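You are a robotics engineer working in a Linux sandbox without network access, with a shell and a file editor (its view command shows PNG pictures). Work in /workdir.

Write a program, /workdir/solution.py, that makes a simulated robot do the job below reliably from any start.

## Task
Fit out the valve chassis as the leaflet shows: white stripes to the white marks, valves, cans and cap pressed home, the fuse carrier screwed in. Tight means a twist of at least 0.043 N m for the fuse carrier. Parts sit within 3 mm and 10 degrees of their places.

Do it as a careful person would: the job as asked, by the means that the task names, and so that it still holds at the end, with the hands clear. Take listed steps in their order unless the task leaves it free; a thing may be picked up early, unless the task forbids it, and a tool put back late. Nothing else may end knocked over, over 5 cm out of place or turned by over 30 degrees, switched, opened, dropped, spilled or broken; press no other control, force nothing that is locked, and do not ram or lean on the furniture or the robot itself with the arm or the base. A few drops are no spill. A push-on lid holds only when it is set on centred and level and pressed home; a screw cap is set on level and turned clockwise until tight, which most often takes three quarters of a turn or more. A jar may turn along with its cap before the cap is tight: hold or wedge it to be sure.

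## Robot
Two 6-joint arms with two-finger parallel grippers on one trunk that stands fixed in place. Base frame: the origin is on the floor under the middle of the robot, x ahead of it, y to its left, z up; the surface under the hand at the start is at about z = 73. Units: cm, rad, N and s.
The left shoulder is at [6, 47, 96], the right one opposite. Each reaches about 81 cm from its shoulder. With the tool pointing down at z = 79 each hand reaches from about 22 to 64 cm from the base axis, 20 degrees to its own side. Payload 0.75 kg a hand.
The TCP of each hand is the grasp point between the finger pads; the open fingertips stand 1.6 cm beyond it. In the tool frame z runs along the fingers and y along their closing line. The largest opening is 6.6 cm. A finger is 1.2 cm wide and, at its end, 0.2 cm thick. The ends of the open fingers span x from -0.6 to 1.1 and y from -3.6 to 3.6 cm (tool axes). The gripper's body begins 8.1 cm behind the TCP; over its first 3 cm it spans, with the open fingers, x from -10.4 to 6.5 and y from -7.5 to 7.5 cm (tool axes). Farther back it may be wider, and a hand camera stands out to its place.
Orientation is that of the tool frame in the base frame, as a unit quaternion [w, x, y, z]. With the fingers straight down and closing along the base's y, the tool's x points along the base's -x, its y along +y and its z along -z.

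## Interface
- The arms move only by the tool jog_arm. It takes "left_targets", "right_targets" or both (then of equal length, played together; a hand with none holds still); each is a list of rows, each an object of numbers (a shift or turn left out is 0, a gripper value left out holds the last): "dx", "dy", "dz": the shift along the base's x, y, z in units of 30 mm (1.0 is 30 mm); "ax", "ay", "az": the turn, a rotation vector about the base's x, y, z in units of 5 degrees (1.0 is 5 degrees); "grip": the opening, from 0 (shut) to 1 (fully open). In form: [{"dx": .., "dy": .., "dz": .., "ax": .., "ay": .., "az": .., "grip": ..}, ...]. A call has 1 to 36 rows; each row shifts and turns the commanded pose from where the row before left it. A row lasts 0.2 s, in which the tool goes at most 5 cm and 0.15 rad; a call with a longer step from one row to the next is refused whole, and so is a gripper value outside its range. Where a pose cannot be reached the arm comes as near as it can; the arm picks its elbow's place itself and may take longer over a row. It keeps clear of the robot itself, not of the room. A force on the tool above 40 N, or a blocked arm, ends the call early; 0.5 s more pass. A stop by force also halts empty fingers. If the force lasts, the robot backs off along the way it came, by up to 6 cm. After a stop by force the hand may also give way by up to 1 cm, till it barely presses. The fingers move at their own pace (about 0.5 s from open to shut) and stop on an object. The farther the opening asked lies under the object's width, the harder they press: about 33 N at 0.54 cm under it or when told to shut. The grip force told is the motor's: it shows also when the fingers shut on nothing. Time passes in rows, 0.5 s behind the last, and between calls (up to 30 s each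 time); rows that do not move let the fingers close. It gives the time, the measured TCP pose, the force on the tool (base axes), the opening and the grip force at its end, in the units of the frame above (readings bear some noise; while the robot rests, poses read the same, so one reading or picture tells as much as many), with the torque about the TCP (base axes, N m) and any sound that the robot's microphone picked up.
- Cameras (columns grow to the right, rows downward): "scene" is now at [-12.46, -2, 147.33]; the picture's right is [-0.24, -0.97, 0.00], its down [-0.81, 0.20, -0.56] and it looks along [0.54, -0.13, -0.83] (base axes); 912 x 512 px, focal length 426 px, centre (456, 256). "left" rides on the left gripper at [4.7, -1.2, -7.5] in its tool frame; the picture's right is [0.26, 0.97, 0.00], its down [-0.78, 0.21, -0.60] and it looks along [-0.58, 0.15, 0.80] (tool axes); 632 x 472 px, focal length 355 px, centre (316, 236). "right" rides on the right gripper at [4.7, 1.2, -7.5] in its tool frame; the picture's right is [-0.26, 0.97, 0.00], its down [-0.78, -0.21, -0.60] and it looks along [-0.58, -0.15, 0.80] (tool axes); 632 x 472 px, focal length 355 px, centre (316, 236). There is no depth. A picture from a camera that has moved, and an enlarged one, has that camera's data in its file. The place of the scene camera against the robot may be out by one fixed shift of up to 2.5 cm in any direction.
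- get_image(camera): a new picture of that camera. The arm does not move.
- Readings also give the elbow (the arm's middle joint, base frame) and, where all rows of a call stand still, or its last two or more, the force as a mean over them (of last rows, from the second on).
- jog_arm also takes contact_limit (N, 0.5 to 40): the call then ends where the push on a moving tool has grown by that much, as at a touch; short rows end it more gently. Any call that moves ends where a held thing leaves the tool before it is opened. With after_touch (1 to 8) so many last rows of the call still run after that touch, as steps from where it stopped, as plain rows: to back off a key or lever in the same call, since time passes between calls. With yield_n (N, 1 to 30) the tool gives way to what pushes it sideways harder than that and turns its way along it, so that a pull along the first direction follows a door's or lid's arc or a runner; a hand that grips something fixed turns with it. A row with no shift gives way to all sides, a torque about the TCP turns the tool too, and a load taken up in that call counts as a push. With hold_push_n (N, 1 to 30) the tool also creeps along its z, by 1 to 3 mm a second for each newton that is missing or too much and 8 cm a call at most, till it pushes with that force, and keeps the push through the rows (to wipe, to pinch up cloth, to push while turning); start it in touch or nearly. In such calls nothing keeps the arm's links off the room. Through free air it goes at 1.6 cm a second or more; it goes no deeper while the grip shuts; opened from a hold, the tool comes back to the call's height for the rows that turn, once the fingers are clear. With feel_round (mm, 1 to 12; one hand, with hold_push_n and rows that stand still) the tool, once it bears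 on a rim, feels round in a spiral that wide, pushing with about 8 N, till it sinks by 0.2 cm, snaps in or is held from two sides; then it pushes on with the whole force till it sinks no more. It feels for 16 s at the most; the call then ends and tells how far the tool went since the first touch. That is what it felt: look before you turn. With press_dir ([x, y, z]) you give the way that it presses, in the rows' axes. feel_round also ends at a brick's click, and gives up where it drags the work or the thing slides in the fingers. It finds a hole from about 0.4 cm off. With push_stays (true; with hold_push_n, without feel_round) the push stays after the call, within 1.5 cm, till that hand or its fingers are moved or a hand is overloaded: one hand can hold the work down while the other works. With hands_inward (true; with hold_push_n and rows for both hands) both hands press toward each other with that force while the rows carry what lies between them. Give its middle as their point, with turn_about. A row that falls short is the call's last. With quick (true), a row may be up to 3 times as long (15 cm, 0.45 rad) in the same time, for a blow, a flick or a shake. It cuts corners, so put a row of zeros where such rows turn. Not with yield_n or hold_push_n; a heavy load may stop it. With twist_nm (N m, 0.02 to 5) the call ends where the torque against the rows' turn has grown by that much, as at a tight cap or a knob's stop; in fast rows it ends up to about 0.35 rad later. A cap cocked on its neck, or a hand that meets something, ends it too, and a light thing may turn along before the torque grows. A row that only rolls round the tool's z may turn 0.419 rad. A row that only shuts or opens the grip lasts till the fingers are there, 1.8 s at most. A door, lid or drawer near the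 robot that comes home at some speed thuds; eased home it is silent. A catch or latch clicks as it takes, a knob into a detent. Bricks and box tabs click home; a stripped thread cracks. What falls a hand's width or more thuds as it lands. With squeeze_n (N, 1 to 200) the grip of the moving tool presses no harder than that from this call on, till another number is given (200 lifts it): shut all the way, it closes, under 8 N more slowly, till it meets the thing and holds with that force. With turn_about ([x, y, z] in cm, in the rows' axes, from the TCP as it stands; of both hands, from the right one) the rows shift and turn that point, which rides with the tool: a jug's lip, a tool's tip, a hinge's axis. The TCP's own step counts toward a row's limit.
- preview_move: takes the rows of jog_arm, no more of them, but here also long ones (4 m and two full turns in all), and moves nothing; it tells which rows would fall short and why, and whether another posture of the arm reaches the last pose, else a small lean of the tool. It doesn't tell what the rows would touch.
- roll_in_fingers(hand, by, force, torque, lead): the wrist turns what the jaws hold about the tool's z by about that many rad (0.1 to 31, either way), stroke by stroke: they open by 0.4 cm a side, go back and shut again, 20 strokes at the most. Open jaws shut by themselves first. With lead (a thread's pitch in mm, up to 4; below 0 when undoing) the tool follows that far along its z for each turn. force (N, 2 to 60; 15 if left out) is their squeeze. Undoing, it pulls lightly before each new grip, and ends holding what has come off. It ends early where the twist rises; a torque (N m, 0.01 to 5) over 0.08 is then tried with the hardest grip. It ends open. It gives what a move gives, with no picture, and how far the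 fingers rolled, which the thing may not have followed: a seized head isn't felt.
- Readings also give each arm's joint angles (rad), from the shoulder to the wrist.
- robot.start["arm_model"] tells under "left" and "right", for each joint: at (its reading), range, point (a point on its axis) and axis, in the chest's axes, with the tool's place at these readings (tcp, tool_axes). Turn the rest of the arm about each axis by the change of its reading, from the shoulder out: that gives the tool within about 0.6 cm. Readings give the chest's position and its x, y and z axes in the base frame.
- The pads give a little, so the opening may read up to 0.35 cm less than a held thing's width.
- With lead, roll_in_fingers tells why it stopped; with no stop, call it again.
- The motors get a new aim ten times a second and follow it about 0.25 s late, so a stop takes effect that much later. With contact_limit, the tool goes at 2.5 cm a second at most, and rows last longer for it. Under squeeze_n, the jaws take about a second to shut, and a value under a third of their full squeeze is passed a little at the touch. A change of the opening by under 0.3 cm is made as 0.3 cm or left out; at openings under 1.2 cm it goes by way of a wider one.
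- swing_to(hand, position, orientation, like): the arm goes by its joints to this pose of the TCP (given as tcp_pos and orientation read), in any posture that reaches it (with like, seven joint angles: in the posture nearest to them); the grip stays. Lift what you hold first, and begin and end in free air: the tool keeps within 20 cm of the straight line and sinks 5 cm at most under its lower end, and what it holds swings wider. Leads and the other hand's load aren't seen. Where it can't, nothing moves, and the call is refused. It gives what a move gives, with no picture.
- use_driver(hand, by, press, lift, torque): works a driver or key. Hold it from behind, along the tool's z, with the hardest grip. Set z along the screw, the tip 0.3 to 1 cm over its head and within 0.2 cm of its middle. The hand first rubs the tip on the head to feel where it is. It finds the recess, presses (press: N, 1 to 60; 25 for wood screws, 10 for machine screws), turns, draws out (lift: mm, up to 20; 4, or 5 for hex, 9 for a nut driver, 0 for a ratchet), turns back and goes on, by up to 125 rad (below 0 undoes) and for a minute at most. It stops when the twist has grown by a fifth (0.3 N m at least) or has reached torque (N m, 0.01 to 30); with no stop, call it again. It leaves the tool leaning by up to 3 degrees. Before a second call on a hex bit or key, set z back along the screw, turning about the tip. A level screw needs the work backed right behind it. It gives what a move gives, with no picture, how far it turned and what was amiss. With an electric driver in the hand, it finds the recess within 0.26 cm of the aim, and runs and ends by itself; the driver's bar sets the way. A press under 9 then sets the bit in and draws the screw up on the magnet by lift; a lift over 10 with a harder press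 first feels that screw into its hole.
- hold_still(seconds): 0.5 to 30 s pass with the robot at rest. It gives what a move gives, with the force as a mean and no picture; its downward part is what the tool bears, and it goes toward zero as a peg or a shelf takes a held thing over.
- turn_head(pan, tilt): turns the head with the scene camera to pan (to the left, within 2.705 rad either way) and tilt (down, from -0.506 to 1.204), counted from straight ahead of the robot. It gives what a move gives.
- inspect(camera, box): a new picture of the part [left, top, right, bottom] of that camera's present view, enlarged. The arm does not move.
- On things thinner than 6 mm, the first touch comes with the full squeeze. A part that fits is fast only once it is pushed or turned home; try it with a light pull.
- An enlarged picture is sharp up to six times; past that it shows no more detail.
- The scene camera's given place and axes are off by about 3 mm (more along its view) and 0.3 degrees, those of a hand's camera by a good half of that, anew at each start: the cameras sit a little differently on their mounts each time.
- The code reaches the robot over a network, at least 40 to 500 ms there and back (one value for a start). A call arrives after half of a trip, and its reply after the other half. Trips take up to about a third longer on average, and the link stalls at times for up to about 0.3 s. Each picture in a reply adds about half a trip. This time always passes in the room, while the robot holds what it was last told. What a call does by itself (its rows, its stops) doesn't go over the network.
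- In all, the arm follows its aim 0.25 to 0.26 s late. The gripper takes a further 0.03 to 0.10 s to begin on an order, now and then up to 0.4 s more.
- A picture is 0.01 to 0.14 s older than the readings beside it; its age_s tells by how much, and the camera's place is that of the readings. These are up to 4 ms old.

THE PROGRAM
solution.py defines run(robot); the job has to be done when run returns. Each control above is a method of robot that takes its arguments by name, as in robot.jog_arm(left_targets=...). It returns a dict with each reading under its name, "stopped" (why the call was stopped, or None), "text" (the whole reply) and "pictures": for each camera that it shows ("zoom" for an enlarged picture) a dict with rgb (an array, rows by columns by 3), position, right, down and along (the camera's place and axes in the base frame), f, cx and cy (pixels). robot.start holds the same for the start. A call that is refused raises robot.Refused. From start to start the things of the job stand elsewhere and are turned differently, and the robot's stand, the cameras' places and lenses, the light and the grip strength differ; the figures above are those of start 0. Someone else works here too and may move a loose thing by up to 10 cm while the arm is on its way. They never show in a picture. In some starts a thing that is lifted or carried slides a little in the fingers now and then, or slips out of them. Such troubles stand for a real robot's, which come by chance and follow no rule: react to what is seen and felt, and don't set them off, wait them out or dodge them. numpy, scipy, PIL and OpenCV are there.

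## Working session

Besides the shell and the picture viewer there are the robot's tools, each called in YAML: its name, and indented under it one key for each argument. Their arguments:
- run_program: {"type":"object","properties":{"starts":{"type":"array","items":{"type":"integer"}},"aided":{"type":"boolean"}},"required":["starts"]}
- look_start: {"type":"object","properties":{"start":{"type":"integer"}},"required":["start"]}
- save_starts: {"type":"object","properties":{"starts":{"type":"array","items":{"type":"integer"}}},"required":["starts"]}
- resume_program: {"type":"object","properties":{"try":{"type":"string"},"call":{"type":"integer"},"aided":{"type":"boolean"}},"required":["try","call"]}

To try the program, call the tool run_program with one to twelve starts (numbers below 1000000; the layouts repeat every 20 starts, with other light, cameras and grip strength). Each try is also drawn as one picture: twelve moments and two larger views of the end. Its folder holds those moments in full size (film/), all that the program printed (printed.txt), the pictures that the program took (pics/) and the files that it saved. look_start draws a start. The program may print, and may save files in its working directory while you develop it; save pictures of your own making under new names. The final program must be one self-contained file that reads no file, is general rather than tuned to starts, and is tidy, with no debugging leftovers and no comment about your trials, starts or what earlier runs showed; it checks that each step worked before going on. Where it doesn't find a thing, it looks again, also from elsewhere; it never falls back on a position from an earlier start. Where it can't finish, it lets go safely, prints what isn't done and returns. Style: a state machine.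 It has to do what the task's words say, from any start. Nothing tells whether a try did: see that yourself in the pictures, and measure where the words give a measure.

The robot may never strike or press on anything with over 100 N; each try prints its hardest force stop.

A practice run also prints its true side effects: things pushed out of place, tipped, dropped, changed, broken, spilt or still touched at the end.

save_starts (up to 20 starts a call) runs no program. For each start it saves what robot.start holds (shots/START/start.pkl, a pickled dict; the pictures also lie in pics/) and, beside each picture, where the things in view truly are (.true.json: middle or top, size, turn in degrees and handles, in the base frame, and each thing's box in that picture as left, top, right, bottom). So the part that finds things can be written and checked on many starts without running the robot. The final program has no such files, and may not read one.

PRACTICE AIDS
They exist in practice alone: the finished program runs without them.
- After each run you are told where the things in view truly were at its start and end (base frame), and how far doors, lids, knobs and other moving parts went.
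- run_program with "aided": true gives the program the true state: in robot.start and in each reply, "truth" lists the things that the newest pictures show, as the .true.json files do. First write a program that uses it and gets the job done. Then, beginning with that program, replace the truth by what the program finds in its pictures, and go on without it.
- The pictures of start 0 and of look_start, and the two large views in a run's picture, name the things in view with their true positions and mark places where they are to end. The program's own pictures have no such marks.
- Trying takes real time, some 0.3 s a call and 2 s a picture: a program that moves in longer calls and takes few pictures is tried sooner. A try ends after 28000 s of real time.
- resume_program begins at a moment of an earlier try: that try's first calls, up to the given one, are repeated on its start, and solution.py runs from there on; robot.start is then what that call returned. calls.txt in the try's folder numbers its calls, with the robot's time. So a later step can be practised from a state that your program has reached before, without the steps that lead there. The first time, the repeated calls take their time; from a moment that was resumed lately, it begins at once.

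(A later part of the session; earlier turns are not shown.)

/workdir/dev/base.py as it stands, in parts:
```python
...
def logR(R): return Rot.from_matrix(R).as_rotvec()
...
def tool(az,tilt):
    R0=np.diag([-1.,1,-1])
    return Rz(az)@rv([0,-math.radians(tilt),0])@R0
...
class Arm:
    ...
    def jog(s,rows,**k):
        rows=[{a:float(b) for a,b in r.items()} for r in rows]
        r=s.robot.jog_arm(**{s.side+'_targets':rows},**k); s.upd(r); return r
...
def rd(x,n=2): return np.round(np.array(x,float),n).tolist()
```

View /workdir/view/a.png

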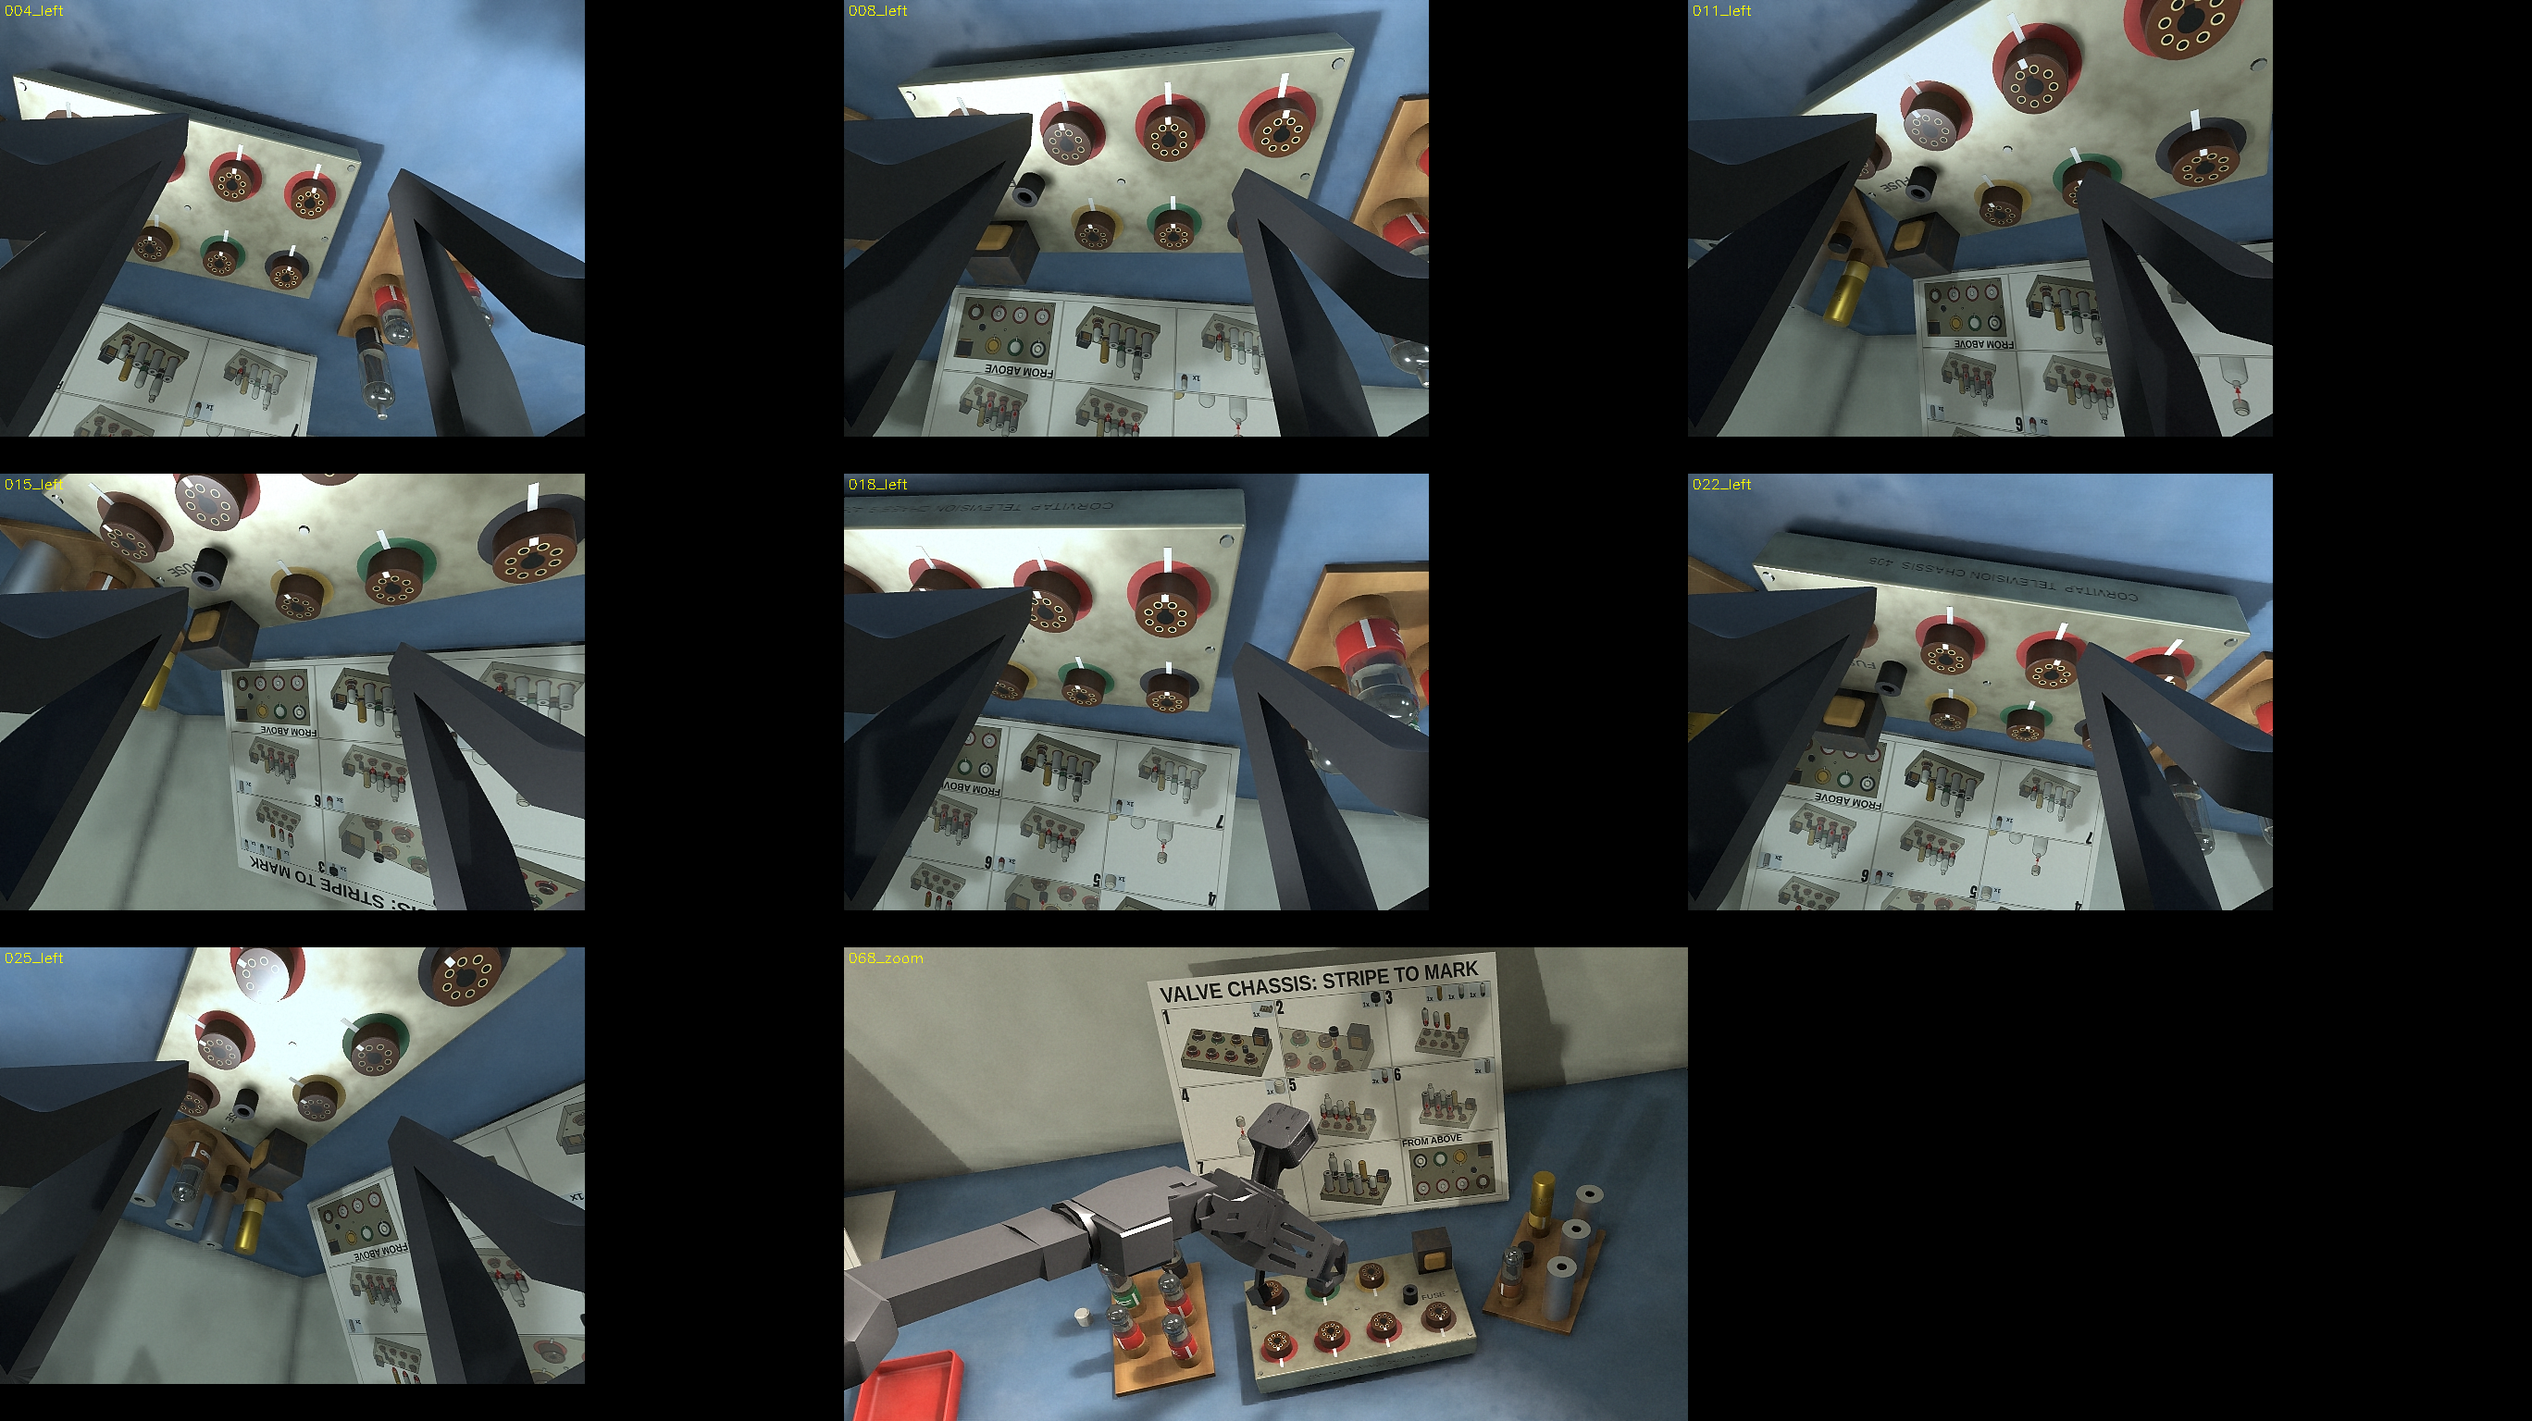

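```bash
cd /workdir; cat >> dev/base.py <<'E'
import json
def load(path):
    j=json.load(open(path[:-4]+'.json')); p={k:(np.array(v) if isinstance(v,list) else v) for k,v in j.items()}
    p['rgb']=cv2.imread(path)[...,::-1].copy(); return p
def ray(p,u,v): return p['along']+p['right']*(u-p['cx'])/p['f']+p['down']*(v-p['cy'])/p['f']
def atz(p,u,v,z):
    d=ray(p,u,v); return p['position']+d*(z-p['position'][2])/d[2]
def proj(p,X):
    d=np.asarray(X,float)-p['position']; z=d@p['along']
    return np.stack([d@p['right']/z*p['f']+p['cx'],d@p['down']/z*p['f']+p['cy']],-1)
E
python3 - <<'E'
import sys; sys.path.insert(0,'dev')
from base import *
p=load('runs/002_start0/pics/013_zoom.png')
for n,uv,z in [('fl',(175,429),76),('fr',(737,318),76),('bl',(144,180),76),('bfl',(191,466),73),('bfr',(737,364),73),
 ('r1',(229,331),77.4),('r2',(365,305),77.4),('r3',(499,280),77.4),('br',(640,254),77.4),('bk',(209,199),77.4),('gr',(340,176),77.4),('cp',(468,153),77.4),('fuse',(568,201),78),
 ('s1',(186,413),76),('s2',(171,295),76),('s3',(432,247),76),('s4',(685,202),76),('s5',(721,313),76),('mark',(241,398),76),('ringL',(187,354),76),('ringR',(282,346),76),('tr',(572,53),80.4),('tr',(659,39),80.4),('tr',(583,104),80.4),('tr',(674,90),80.4),('tr',(590,161),76)]:
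    print(n,rd(atz(p,*uv,z)))
E
```

```text
fl [44.05, 8.06, 76.0]
fr [44.3, -17.92, 76.0]
bl [59.6, 8.1, 76.0]
bfl [44.13, 7.97, 73.0]
bfr [43.95, -17.88, 73.0]
r1 [47.9, 4.96, 77.4]
r2 [47.96, -1.25, 77.4]
r3 [47.98, -7.49, 77.4]
br [47.99, -14.17, 77.4]
bk [56.22, 5.0, 77.4]
gr [56.22, -1.27, 77.4]
cp [56.27, -7.51, 77.4]
fuse [51.49, -11.5, 78.0]
s1 [44.83, 7.5, 76.0]
s2 [51.93, 7.5, 76.0]
s3 [51.98, -4.87, 76.0]
s4 [51.93, -17.27, 76.0]
s5 [44.77, -17.27, 76.0]
mark [45.09, 5.0, 76.0]
ringL [48.21, 7.12, 76.0]
ringR [47.65, 2.83, 76.0]
tr [58.66, -13.3, 80.4]
tr [58.61, -17.6, 80.4]
tr [55.17, -13.11, 80.4]
tr [55.05, -17.5, 80.4]
tr [55.68, -13.36, 76.0]
```

```bash
cd /workdir; cat > solution.py <<'E'
import sys, os; sys.path.insert(0,'/workdir/dev')
from base import *
def run(robot):
    A={s:Arm(robot,s) for s in ('left','right')}
    log=[]
    def cmd(a,p,R,**k):
        rows=a.rows(np.array(p,float)-a.cp,logR(R@a.cR.T)); a.cp=np.array(p,float); a.cR=R
        r=a.jog(rows+[{}]*2,**k); log.append(('move',a.side,a.cp,a.cR,r)); return r
    def pic(a):
        r=robot.get_image(camera=a.side); log.append(('pic',a.side,a.cp,a.cR,a.r,r['pictures'][a.side]))
    def aim(target,az,tilt,dist):
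        R=tool(az,tilt); c=np.array([4.7,0,-7.5])+dist*np.array([-0.58,0,0.8])*1.0
        d=R@np.array([-0.37,0,0.93])
        cam=np.array(target,float)-d*dist
        return cam-R@np.array([4.7,0,-7.5]),R
    cmd(A['right'],[30,-40,105],tool(0,0)); cmd(A['left'],[30,40,105],tool(0,0))
    for side,sg in (('left',-1),('right',1)):
        a=A[side]
        for (t,az,tilt,dist) in [([52,-3,76],0,0,26),([52,-3,76],20,15,26),([52,-3,76],45,25,24),([52,-3,76],70,25,26),([52,-3,76],-15,25,26),([52,-3,76],45,35,28),([52,-3,76],20,30,24),([52,-3,76],45,5,28),([52,-3,76],20,15,34),([52,-3,76],20,15,26),([52,-3,76],0,0,26),([52,-3,76],20,15,26)]:
            p,R=aim(t,az*sg,tilt,dist); p[2]=max(p[2],88 if side=='right' else 89)
            r=cmd(a,p,R); print(side,rd(p),rd(a.p-p),rd(np.degrees(logR(a.R@R.T))),rd(a.q),rd(a.f)); pic(a)
        cmd(a,[30,-40*sg,105],tool(0,0))
    pickle.dump((robot.start,log),open('log.pkl','wb'))
E
```

```text
(no output)
```

run_program:
  starts: [0,1,22]

```text
start 0: the program ran to its end; ended at 77 s after 52 calls; force stops 0; side effects: none; picture: runs/004_start0/film.png
truly, at the start (base frame, cm): fuse carrier middle [57.3, -25.7, 75.3], turned 57.0 degrees; black valve middle [64.6, 18.2, 79.2], turned -103.0 degrees; green valve middle [61.2, 24.1, 78.4], turned -43.0 degrees; plug-in capacitor middle [62.7, -29.3, 78.3], turned -88.0 degrees; white top cap middle [61.3, 30.1, 73.8], turned 121.0 degrees; red valve middle [51.6, 17.7, 77.6], turned -63.0 degrees; red valve middle [54.6, 23.8, 77.6], turned -128.0 degrees; red valve middle [58.1, 18.0, 77.6], turned -78.0 degrees; screening can middle [48.4, -27.1, 77.7], turned 57.0 degrees; screening can middle [54.0, -30.8, 77.7], turned 57.0 degrees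; screening can middle [59.6, -34.4, 77.7], turned 57.0 degrees; brown valve middle [51.8, -22.2, 78.1], turned -153.0 degrees; small valve stand middle [55.6, -28.2, 74.2], turned -123.0 degrees; valve chassis middle [52.3, -3.0, 76.7], turned -90.0 degrees; valve stand middle [58.0, 21.0, 74.2], turned -88.0 degrees
truly, at the end (base frame, cm): fuse carrier middle [57.3, -25.7, 75.3], turned 57.0 degrees; black valve middle [64.6, 18.2, 79.2], turned -103.0 degrees; green valve middle [61.2, 24.1, 78.4], turned -43.0 degrees; plug-in capacitor middle [62.7, -29.3, 78.3], turned -88.0 degrees; white top cap middle [61.3, 30.1, 73.8], turned 121.0 degrees; red valve middle [51.6, 17.7, 77.6], turned -63.0 degrees; red valve middle [54.6, 23.8, 77.6], turned -128.0 degrees; red valve middle [58.1, 18.0, 77.6], turned -78.0 degrees; screening can middle [48.4, -27.1, 77.7], turned 57.0 degrees; screening can middle [54.0, -30.8, 77.7], turned 57.0 degrees; screening can middle [59.6, -34.4, 77.7], turned 57.0 degrees; brown valve middle [51.8, -22.2, 78.1], turned -153.0 degrees; new winding middle [47.8, 61.0, 74.7], turned 90.0 degrees; scrap tray middle [51.8, 49.0, 74.2], turned -90.0 degrees; small valve stand middle [55.6, -28.2, 74.2], turned -123.0 degrees
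83] [0.39, -0.22, -0.68] [1.12, 0.72, 0.0, 1.04, -0.45, 1.32, 1.46] [-2.2, 3.7, 0.1]
left [41.2, 7.8, 89.0] [-3.08, 6.84, 1.51] [0.23, 1.22, -0.74] [0.78, 0.14, 0.0, 2.06, 0.06, 0.34, -0.06] [2.7, -2.0, -0.5]
left [41.64, 0.77, 89.0] [-3.06, 7.08, 2.05] [-0.07, 0.33, -0.44] [0.99, 0.35, 0.0, 1.69, -0.46, 0.72, 0.93] [-0.1, 1.7, 0.5]
left [46.87, 2.13, 93.98] [-3.0, 6.92, 1.89] [-0.34, 0.8, 0.25] [0.78, 0.61, 0.0, 1.01, 0.01, 1.44, -0.0] [-3.7, 2.9, -1.0]
left [38.98, 1.74, 97.26] [-2.86, 6.68, 1.11] [0.33, 1.28, -0.21] [0.96, 0.33, 0.0, 1.4, -0.14, 1.22, 0.64] [2.0, -2.9, 0.9]
left [43.48, 0.1, 90.84] [-3.1, 7.01, 2.08] [-0.14, 0.67, -0.13] [0.91, 0.48, 0.0, 1.34, -0.14, 1.1, 0.61] [-1.8, 2.6, 0.1]
left [47.08, -3.0, 92.68] [-2.9, 6.76, 1.95] [0.0, -0.23, -0.23] [0.85, 1.04, 0.0, 0.23, -0.0, 1.86, 0.84] [-1.0, 0.6, 1.0]
left [43.48, 0.1, 90.84] [-2.92, 6.85, 0.81] [0.4, 1.29, 0.16] [0.91, 0.52, 0.0, 1.33, -0.14, 1.1, 0.61] [2.1, -3.6, -0.1]
right [47.08, -3.0, 92.68] [-1.04, -1.84, 0.38] [0.0, -0.11, 0.11] [0.81, 1.06, 0.0, 0.25, 0.0, 1.83, 0.81] [-2.0, -1.9, 0.4]
right [43.48, -6.1, 90.84] [-1.02, -2.27, -0.67] [-1.04, 1.06, -0.36] [0.86, 0.54, 0.0, 1.34, -0.14, 1.06, 0.58] [2.7, 2.9, -0.8]
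right [44.89, -10.11, 88.0] [-1.09, -2.22, -0.5] [-0.54, 1.04, 0.03] [0.73, 0.41, 0.0, 1.7, 0.05, 0.62, -0.09] [3.4, 2.7, -0.5]
right [48.06, -13.81, 89.04] [-1.25, -2.15, 0.53] [0.41, 0.71, 0.33] [0.54, 0.42, 0.0, 1.61, 0.39, 0.81, -0.91] [-3.0, -1.3, 0.2]
right [40.88, -0.02, 89.04] [-1.06, -2.2, 0.46] [-0.55, -0.31, 0.3] [1.07, 0.73, 0.0, 1.08, -0.45, 1.26, 1.45] [-1.9, -4.0, -0.8]
right [41.2, -13.8, 88.0] [-1.18, -2.07, -0.01] [-0.07, 1.2, 0.28] [0.72, 0.21, 0.0, 2.07, 0.19, 0.27, -0.24] [2.4, 2.4, -1.5]
right [41.64, -6.77, 88.0] [-1.23, -2.29, 0.63] [0.31, 0.15, 0.13] [0.94, 0.39, 0.0, 1.73, -0.48, 0.63, 0.92] [-0.4, -2.2, 0.3]
right [46.87, -8.13, 93.98] [-1.02, -2.09, 0.42] [0.37, 0.44, -0.37] [0.74, 0.64, 0.0, 1.01, 0.01, 1.41, -0.04] [-3.4, -3.6, -0.7]
right [38.98, -7.74, 97.26] [-0.94, -1.87, -0.31] [-0.81, 0.74, 0.13] [0.92, 0.35, 0.0, 1.42, -0.15, 1.18, 0.61] [2.1, 2.5, 0.8]
right [43.48, -6.1, 90.84] [-1.29, -2.14, 0.5] [-0.24, 0.13, 0.19] [0.87, 0.51, 0.0, 1.35, -0.15, 1.06, 0.58] [-2.5, -2.6, -0.2]
right [47.08, -3.0, 92.68] [-0.97, -1.93, 0.44] [-0.23, -0.34, 0.0] [0.81, 1.05, 0.0, 0.26, -0.0, 1.82, 0.81] [-0.4, -1.1, 0.8]
right [43.48, -6.1, 90.84] [-1.09, -2.16, -0.63] [-0.81, 0.98, -0.22] [0.86, 0.54, 0.0, 1.34, -0.14, 1.06, 0.57] [3.2, 3.4, 0.9]

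start 1: the program ran to its end; ended at 92 s after 52 calls; force stops 0; side effects: none; picture: runs/004_start1/film.png
truly, at the start (base frame, cm): fuse carrier middle [53.9, -25.8, 75.3], turned 98.0 degrees; black valve middle [55.8, 16.1, 79.2], turned -105.0 degrees; green valve middle [52.7, 22.1, 78.4], turned -45.0 degrees; plug-in capacitor middle [60.3, -24.9, 78.3], turned -47.0 degrees; white top cap middle [52.2, 29.9, 73.8], turned 100.0 degrees; red valve middle [42.8, 16.2, 77.6], turned -65.0 degrees; red valve middle [46.1, 22.1, 77.6], turned -130.0 degrees; red valve middle [49.3, 16.1, 77.6], turned -80.0 degrees; screening can middle [48.0, -32.6, 77.7], turned 98.0 degrees; screening can middle [54.7, -31.7, 77.7], turned 98.0 degrees; screening can middle [61.3, -30.8, 77.7], turned 98.0 degrees; brown valve middle [47.4, -26.6, 78.1], turned -112.0 degrees; valve chassis middle [52.3, -3.0, 76.7], turned -90.0 degrees; valve stand middle [49.4, 19.1, 74.2], turned -90.0 degrees; small valve stand middle [54.3, -28.7, 74.2], turned -82.0 degrees
truly, at the end (base frame, cm): fuse carrier middle [53.9, -25.8, 75.3], turned 98.0 degrees; black valve middle [55.8, 16.1, 79.2], turned -105.0 degrees; green valve middle [52.7, 22.1, 78.4], turned -45.0 degrees; plug-in capacitor middle [60.3, -24.9, 78.3], turned -47.0 degrees; white top cap middle [52.2, 29.9, 73.8], turned 100.0 degrees; red valve middle [42.8, 16.2, 77.6], turned -65.0 degrees; red valve middle [46.1, 22.1, 77.6], turned -130.0 degrees; red valve middle [49.3, 16.1, 77.6], turned -80.0 degrees; screening can middle [48.0, -32.6, 77.7], turned 98.0 degrees; screening can middle [54.7, -31.7, 77.7], turned 98.0 degrees; screening can middle [61.3, -30.8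, 77.7], turned 98.0 degrees; brown valve middle [47.4, -26.6, 78.1], turned -112.0 degrees; new winding middle [47.8, 61.0, 74.7], turned 90.0 degrees; scrap tray middle [51.8, 49.0, 74.2], turned -90.0 degrees; small valve stand middle [54.3, -28.7, 74.2], turned -82.0 degrees
3] [0.22, -0.02, -0.59] [1.11, 0.71, 0.0, 1.05, -0.44, 1.32, 1.46] [-1.2, 4.4, 0.0]
left [41.2, 7.8, 89.0] [-2.8, 6.88, 1.84] [0.22, 1.38, -0.51] [0.78, 0.14, 0.0, 2.05, 0.07, 0.36, -0.07] [2.3, -2.8, -1.2]
left [41.64, 0.77, 89.0] [-3.12, 7.2, 2.31] [-0.16, 0.46, -0.47] [0.99, 0.34, 0.0, 1.7, -0.45, 0.72, 0.92] [-2.1, 2.3, 0.4]
left [46.87, 2.13, 93.98] [-3.02, 7.1, 2.18] [-0.29, 0.91, 0.25] [0.78, 0.6, 0.0, 1.01, 0.02, 1.45, -0.0] [-3.1, 2.2, -0.6]
left [38.98, 1.74, 97.26] [-2.81, 6.73, 1.47] [0.39, 1.04, -0.08] [0.96, 0.33, 0.0, 1.39, -0.15, 1.23, 0.65] [1.8, -3.5, 1.1]
left [43.48, 0.1, 90.84] [-3.1, 7.1, 2.32] [-0.16, 0.56, -0.13] [0.91, 0.48, 0.0, 1.34, -0.14, 1.11, 0.61] [-1.8, 2.8, -1.0]
left [47.08, -3.0, 92.68] [-3.02, 6.72, 2.36] [-0.34, -0.34, -0.23] [0.85, 1.01, 0.0, 0.29, 0.0, 1.83, 0.84] [-1.7, 2.0, 0.6]
left [43.48, 0.1, 90.84] [-2.84, 6.98, 1.01] [0.64, 1.36, 0.18] [0.9, 0.51, 0.0, 1.32, -0.14, 1.11, 0.61] [3.4, -4.0, -0.5]
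right [47.08, -3.0, 92.68] [-1.1, -1.98, -0.08] [-0.46, 0.46, 0.11] [0.81, 1.05, 0.0, 0.29, 0.0, 1.81, 0.81] [-3.0, -2.0, 1.0]
right [43.48, -6.1, 90.84] [-1.03, -2.23, -0.87] [-0.94, 1.08, -0.23] [0.86, 0.54, 0.0, 1.34, -0.14, 1.06, 0.57] [3.0, 2.1, -0.6]
right [44.89, -10.11, 88.0] [-1.03, -2.05, -0.58] [-0.57, 1.27, 0.28] [0.73, 0.42, 0.0, 1.69, 0.06, 0.62, -0.1] [2.5, 1.6, -0.5]
right [48.06, -13.81, 89.04] [-1.13, -2.25, 0.37] [0.11, 0.87, -0.15] [0.54, 0.43, 0.0, 1.61, 0.39, 0.81, -0.9] [-2.0, -1.2, 0.0]
right [40.88, -0.02, 89.04] [-1.13, -2.16, 0.34] [-0.65, -0.19, 0.27] [1.08, 0.73, 0.0, 1.08, -0.45, 1.26, 1.45] [-1.9, -3.5, -0.7]
right [41.2, -13.8, 88.0] [-1.16, -1.97, -0.14] [-0.46, 1.2, 0.26] [0.72, 0.22, 0.0, 2.06, 0.16, 0.28, -0.21] [1.9, 2.1, -1.5]
right [41.64, -6.77, 88.0] [-1.04, -2.35, 0.5] [0.25, 0.14, 0.35] [0.94, 0.39, 0.0, 1.72, -0.48, 0.63, 0.92] [-1.8, -1.5, 0.5]
right [46.87, -8.13, 93.98] [-1.04, -1.94, 0.31] [0.13, 0.72, -0.41] [0.74, 0.65, 0.0, 1.0, 0.01, 1.42, -0.04] [-3.0, -2.4, -1.2]
right [38.98, -7.74, 97.26] [-0.8, -1.76, -0.53] [-0.55, 1.13, 0.29] [0.91, 0.35, 0.0, 1.42, -0.14, 1.17, 0.6] [2.0, 3.4, -0.6]
right [43.48, -6.1, 90.84] [-1.1, -1.95, 0.37] [-0.0, 0.42, -0.24] [0.87, 0.52, 0.0, 1.34, -0.14, 1.06, 0.58] [-1.4, -2.3, -0.1]
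right [47.08, -3.0, 92.68] [-1.12, -1.87, 0.14] [-0.46, 0.0, 0.34] [0.81, 1.07, 0.0, 0.24, -0.0, 1.83, 0.81] [-2.0, -1.7, 1.2]
right [43.48, -6.1, 90.84] [-0.96, -2.02, -0.81] [-0.8, 1.1, -0.44] [0.86, 0.55, 0.0, 1.33, -0.14, 1.06, 0.58] [2.4, 2.6, -0.6]

start 22: the program ran to its end; ended at 82 s after 52 calls; force stops 0; side effects: none; picture: runs/004_start22/film.png
truly, at the start (base frame, cm): fuse carrier middle [50.5, -23.6, 75.3], turned 89.0 degrees; black valve middle [57.2, 15.6, 79.2], turned -110.0 degrees; green valve middle [54.5, 21.9, 78.4], turned -50.0 degrees; plug-in capacitor middle [57.0, -23.7, 78.3], turned -56.0 degrees; white top cap middle [53.2, 29.3, 73.8], turned 117.0 degrees; red valve middle [44.2, 16.7, 77.6], turned -70.0 degrees; red valve middle [47.9, 22.4, 77.6], turned -135.0 degrees; red valve middle [50.7, 16.2, 77.6], turned -85.0 degrees; screening can middle [43.7, -29.5, 77.7], turned 89.0 degrees; screening can middle [50.4, -29.6, 77.7], turned 89.0 degrees; screening can middle [57.1, -29.7, 77.7], turned 89.0 degrees; brown valve middle [44.0, -23.5, 78.1], turned -121.0 degrees; small valve stand middle [50.4, -26.6, 74.2], turned -91.0 degrees; valve chassis middle [52.3, -3.0, 76.7], turned -90.0 degrees; valve stand middle [50.9, 19.1, 74.2], turned -95.0 degrees
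truly, at the end (base frame, cm): fuse carrier middle [50.5, -23.6, 75.3], turned 89.0 degrees; black valve middle [57.2, 15.6, 79.2], turned -110.0 degrees; green valve middle [54.5, 21.9, 78.4], turned -50.0 degrees; plug-in capacitor middle [57.0, -23.7, 78.3], turned -56.0 degrees; white top cap middle [53.2, 29.3, 73.8], turned 117.0 degrees; red valve middle [44.2, 16.7, 77.6], turned -70.0 degrees; red valve middle [47.9, 22.4, 77.6], turned -135.0 degrees; red valve middle [50.7, 16.2, 77.6], turned -85.0 degrees; screening can middle [43.7, -29.5, 77.7], turned 89.0 degrees; screening can middle [50.4, -29.6, 77.7], turned 89.0 degrees; screening can middle [57.1, -29.7, 77.7], turned 89.0 degrees; brown valve middle [44.0, -23.5, 78.1], turned -121.0 degrees; new winding middle [47.8, 61.0, 74.7], turned 90.0 degrees; small valve stand middle [50.4, -26.6, 74.2], turned -91.0 degrees; scrap tray middle [51.8, 49.0, 74.2], turned -90.0 degrees
 -0.02, -0.36] [1.11, 0.72, 0.0, 1.03, -0.44, 1.32, 1.46] [-1.6, 4.9, -0.2]
left [41.2, 7.8, 89.0] [-3.01, 6.93, 1.49] [0.19, 1.39, -0.41] [0.78, 0.14, 0.0, 2.06, 0.06, 0.35, -0.06] [3.4, -1.5, -0.4]
left [41.64, 0.77, 89.0] [-2.99, 7.05, 1.94] [-0.45, 0.4, -0.77] [0.99, 0.35, 0.0, 1.7, -0.45, 0.7, 0.92] [-1.8, 2.3, 0.1]
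left [46.87, 2.13, 93.98] [-3.06, 6.77, 1.99] [-0.76, 0.97, 0.09] [0.78, 0.61, 0.0, 1.0, 0.02, 1.44, -0.0] [-2.5, 1.6, -0.6]
left [38.98, 1.74, 97.26] [-2.63, 6.56, 1.27] [0.41, 1.17, -0.06] [0.96, 0.34, 0.0, 1.38, -0.14, 1.23, 0.65] [3.2, -3.7, -0.1]
left [43.48, 0.1, 90.84] [-3.11, 7.01, 2.01] [-0.41, 0.72, 0.18] [0.91, 0.48, 0.0, 1.34, -0.14, 1.1, 0.61] [-1.2, 2.8, 0.4]
left [47.08, -3.0, 92.68] [-2.88, 6.76, 1.89] [-0.23, -0.11, 0.0] [0.85, 1.02, 0.0, 0.28, 0.0, 1.83, 0.85] [-1.6, 2.5, -0.4]
left [43.48, 0.1, 90.84] [-2.69, 6.79, 0.87] [0.3, 1.55, 0.38] [0.9, 0.52, 0.0, 1.31, -0.13, 1.11, 0.61] [2.8, -3.3, -0.2]
right [47.08, -3.0, 92.68] [-1.05, -2.25, -0.04] [-1.26, 0.46, 0.34] [0.81, 1.09, 0.0, 0.21, -0.01, 1.86, 0.8] [0.4, -0.7, 0.5]
right [43.48, -6.1, 90.84] [-1.08, -2.31, -0.52] [-1.4, 0.88, -0.07] [0.86, 0.54, 0.0, 1.34, -0.15, 1.07, 0.57] [3.0, 3.0, -0.5]
right [44.89, -10.11, 88.0] [-1.22, -2.39, -0.41] [-0.81, 0.81, -0.05] [0.73, 0.4, 0.0, 1.71, 0.04, 0.62, -0.08] [1.5, 1.9, -0.9]
right [48.06, -13.81, 89.04] [-1.38, -2.42, 0.55] [0.43, 0.62, -0.05] [0.54, 0.41, 0.0, 1.62, 0.39, 0.8, -0.91] [-2.1, -0.7, -0.7]
right [40.88, -0.02, 89.04] [-1.24, -2.42, 0.46] [-1.04, -0.25, 0.42] [1.08, 0.72, 0.0, 1.09, -0.46, 1.26, 1.45] [-2.7, -3.7, -0.3]
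right [41.2, -13.8, 88.0] [-1.36, -2.22, 0.21] [-0.48, 0.95, -0.14] [0.72, 0.2, 0.0, 2.07, 0.14, 0.28, -0.18] [1.8, 1.7, -1.2]
right [41.64, -6.77, 88.0] [-1.29, -2.55, 0.63] [-0.36, -0.2, 0.16] [0.94, 0.39, 0.0, 1.73, -0.5, 0.64, 0.94] [-1.4, -1.3, -0.5]
right [46.87, -8.13, 93.98] [-1.14, -2.23, 0.55] [-0.17, 0.21, -0.03] [0.74, 0.63, 0.0, 1.02, 0.0, 1.41, -0.04] [-3.3, -3.6, -0.5]
right [38.98, -7.74, 97.26] [-1.16, -2.03, -0.38] [-0.9, 0.49, 0.22] [0.92, 0.34, 0.0, 1.44, -0.16, 1.17, 0.61] [2.0, 3.8, 0.4]
right [43.48, -6.1, 90.84] [-1.38, -2.24, 0.63] [-0.28, -0.22, 0.06] [0.87, 0.5, 0.0, 1.36, -0.15, 1.06, 0.58] [-2.0, -0.9, 0.1]
right [47.08, -3.0, 92.68] [-1.36, -2.19, 0.34] [-1.03, -0.23, 0.23] [0.82, 1.0, 0.0, 0.39, -0.01, 1.77, 0.81] [-3.8, -3.2, -0.6]
right [43.48, -6.1, 90.84] [-1.18, -2.39, -0.6] [-1.11, 0.81, -0.38] [0.86, 0.53, 0.0, 1.36, -0.15, 1.06, 0.58] [3.2, 3.9, -0.4]
```

```bash
cd /workdir; ls runs; cat runs/004_start0/printed.txt
```

```text
002_start0
003_start0
004_start0
004_start1
004_start22
left [47.08, -3.0, 92.68] [-2.75, 6.93, 1.97] [-0.23, 0.11, 0.11] [0.84, 1.04, 0.0, 0.24, 0.0, 1.86, 0.84] [-0.8, 1.5, 0.1]
left [43.48, 0.1, 90.84] [-2.83, 7.03, 0.77] [0.61, 1.25, 0.3] [0.9, 0.52, 0.0, 1.33, -0.14, 1.1, 0.61] [2.4, -2.8, 0.1]
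left [44.89, 4.11, 89.0] [-3.0, 6.95, 1.01] [0.3, 1.5, -0.36] [0.78, 0.36, 0.0, 1.69, 0.03, 0.68, -0.03] [1.5, -1.8, -1.0]
left [48.06, 7.81, 89.04] [-3.15, 7.02, 2.01] [-0.27, 1.41, -0.72] [0.58, 0.38, 0.0, 1.63, 0.38, 0.84, -0.86] [-1.8, 0.8, 0.5]
left [40.88, -5.98, 89.04] [-3.04, 7.0, 1.83] [0.39, -0.22, -0.68] [1.12, 0.72, 0.0, 1.04, -0.45, 1.32, 1.46] [-2.2, 3.7, 0.1]
left [41.2, 7.8, 89.0] [-3.08, 6.84, 1.51] [0.23, 1.22, -0.74] [0.78, 0.14, 0.0, 2.06, 0.06, 0.34, -0.06] [2.7, -2.0, -0.5]
left [41.64, 0.77, 89.0] [-3.06, 7.08, 2.05] [-0.07, 0.33, -0.44] [0.99, 0.35, 0.0, 1.69, -0.46, 0.72, 0.93] [-0.1, 1.7, 0.5]
left [46.87, 2.13, 93.98] [-3.0, 6.92, 1.89] [-0.34, 0.8, 0.25] [0.78, 0.61, 0.0, 1.01, 0.01, 1.44, -0.0] [-3.7, 2.9, -1.0]
left [38.98, 1.74, 97.26] [-2.86, 6.68, 1.11] [0.33, 1.28, -0.21] [0.96, 0.33, 0.0, 1.4, -0.14, 1.22, 0.64] [2.0, -2.9, 0.9]
left [43.48, 0.1, 90.84] [-3.1, 7.01, 2.08] [-0.14, 0.67, -0.13] [0.91, 0.48, 0.0, 1.34, -0.14, 1.1, 0.61] [-1.8, 2.6, 0.1]
left [47.08, -3.0, 92.68] [-2.9, 6.76, 1.95] [0.0, -0.23, -0.23] [0.85, 1.04, 0.0, 0.23, -0.0, 1.86, 0.84] [-1.0, 0.6, 1.0]
left [43.48, 0.1, 90.84] [-2.92, 6.85, 0.81] [0.4, 1.29, 0.16] [0.91, 0.52, 0.0, 1.33, -0.14, 1.1, 0.61] [2.1, -3.6, -0.1]
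right [47.08, -3.0, 92.68] [-1.04, -1.84, 0.38] [0.0, -0.11, 0.11] [0.81, 1.06, 0.0, 0.25, 0.0, 1.83, 0.81] [-2.0, -1.9, 0.4]
right [43.48, -6.1, 90.84] [-1.02, -2.27, -0.67] [-1.04, 1.06, -0.36] [0.86, 0.54, 0.0, 1.34, -0.14, 1.06, 0.58] [2.7, 2.9, -0.8]
right [44.89, -10.11, 88.0] [-1.09, -2.22, -0.5] [-0.54, 1.04, 0.03] [0.73, 0.41, 0.0, 1.7, 0.05, 0.62, -0.09] [3.4, 2.7, -0.5]
right [48.06, -13.81, 89.04] [-1.25, -2.15, 0.53] [0.41, 0.71, 0.33] [0.54, 0.42, 0.0, 1.61, 0.39, 0.81, -0.91] [-3.0, -1.3, 0.2]
right [40.88, -0.02, 89.04] [-1.06, -2.2, 0.46] [-0.55, -0.31, 0.3] [1.07, 0.73, 0.0, 1.08, -0.45, 1.26, 1.45] [-1.9, -4.0, -0.8]
right [41.2, -13.8, 88.0] [-1.18, -2.07, -0.01] [-0.07, 1.2, 0.28] [0.72, 0.21, 0.0, 2.07, 0.19, 0.27, -0.24] [2.4, 2.4, -1.5]
right [41.64, -6.77, 88.0] [-1.23, -2.29, 0.63] [0.31, 0.15, 0.13] [0.94, 0.39, 0.0, 1.73, -0.48, 0.63, 0.92] [-0.4, -2.2, 0.3]
right [46.87, -8.13, 93.98] [-1.02, -2.09, 0.42] [0.37, 0.44, -0.37] [0.74, 0.64, 0.0, 1.01, 0.01, 1.41, -0.04] [-3.4, -3.6, -0.7]
right [38.98, -7.74, 97.26] [-0.94, -1.87, -0.31] [-0.81, 0.74, 0.13] [0.92, 0.35, 0.0, 1.42, -0.15, 1.18, 0.61] [2.1, 2.5, 0.8]
right [43.48, -6.1, 90.84] [-1.29, -2.14, 0.5] [-0.24, 0.13, 0.19] [0.87, 0.51, 0.0, 1.35, -0.15, 1.06, 0.58] [-2.5, -2.6, -0.2]
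right [47.08, -3.0, 92.68] [-0.97, -1.93, 0.44] [-0.23, -0.34, 0.0] [0.81, 1.05, 0.0, 0.26, -0.0, 1.82, 0.81] [-0.4, -1.1, 0.8]
right [43.48, -6.1, 90.84] [-1.09, -2.16, -0.63] [-0.81, 0.98, -0.22] [0.86, 0.54, 0.0, 1.34, -0.14, 1.06, 0.57] [3.2, 3.4, 0.9]
```

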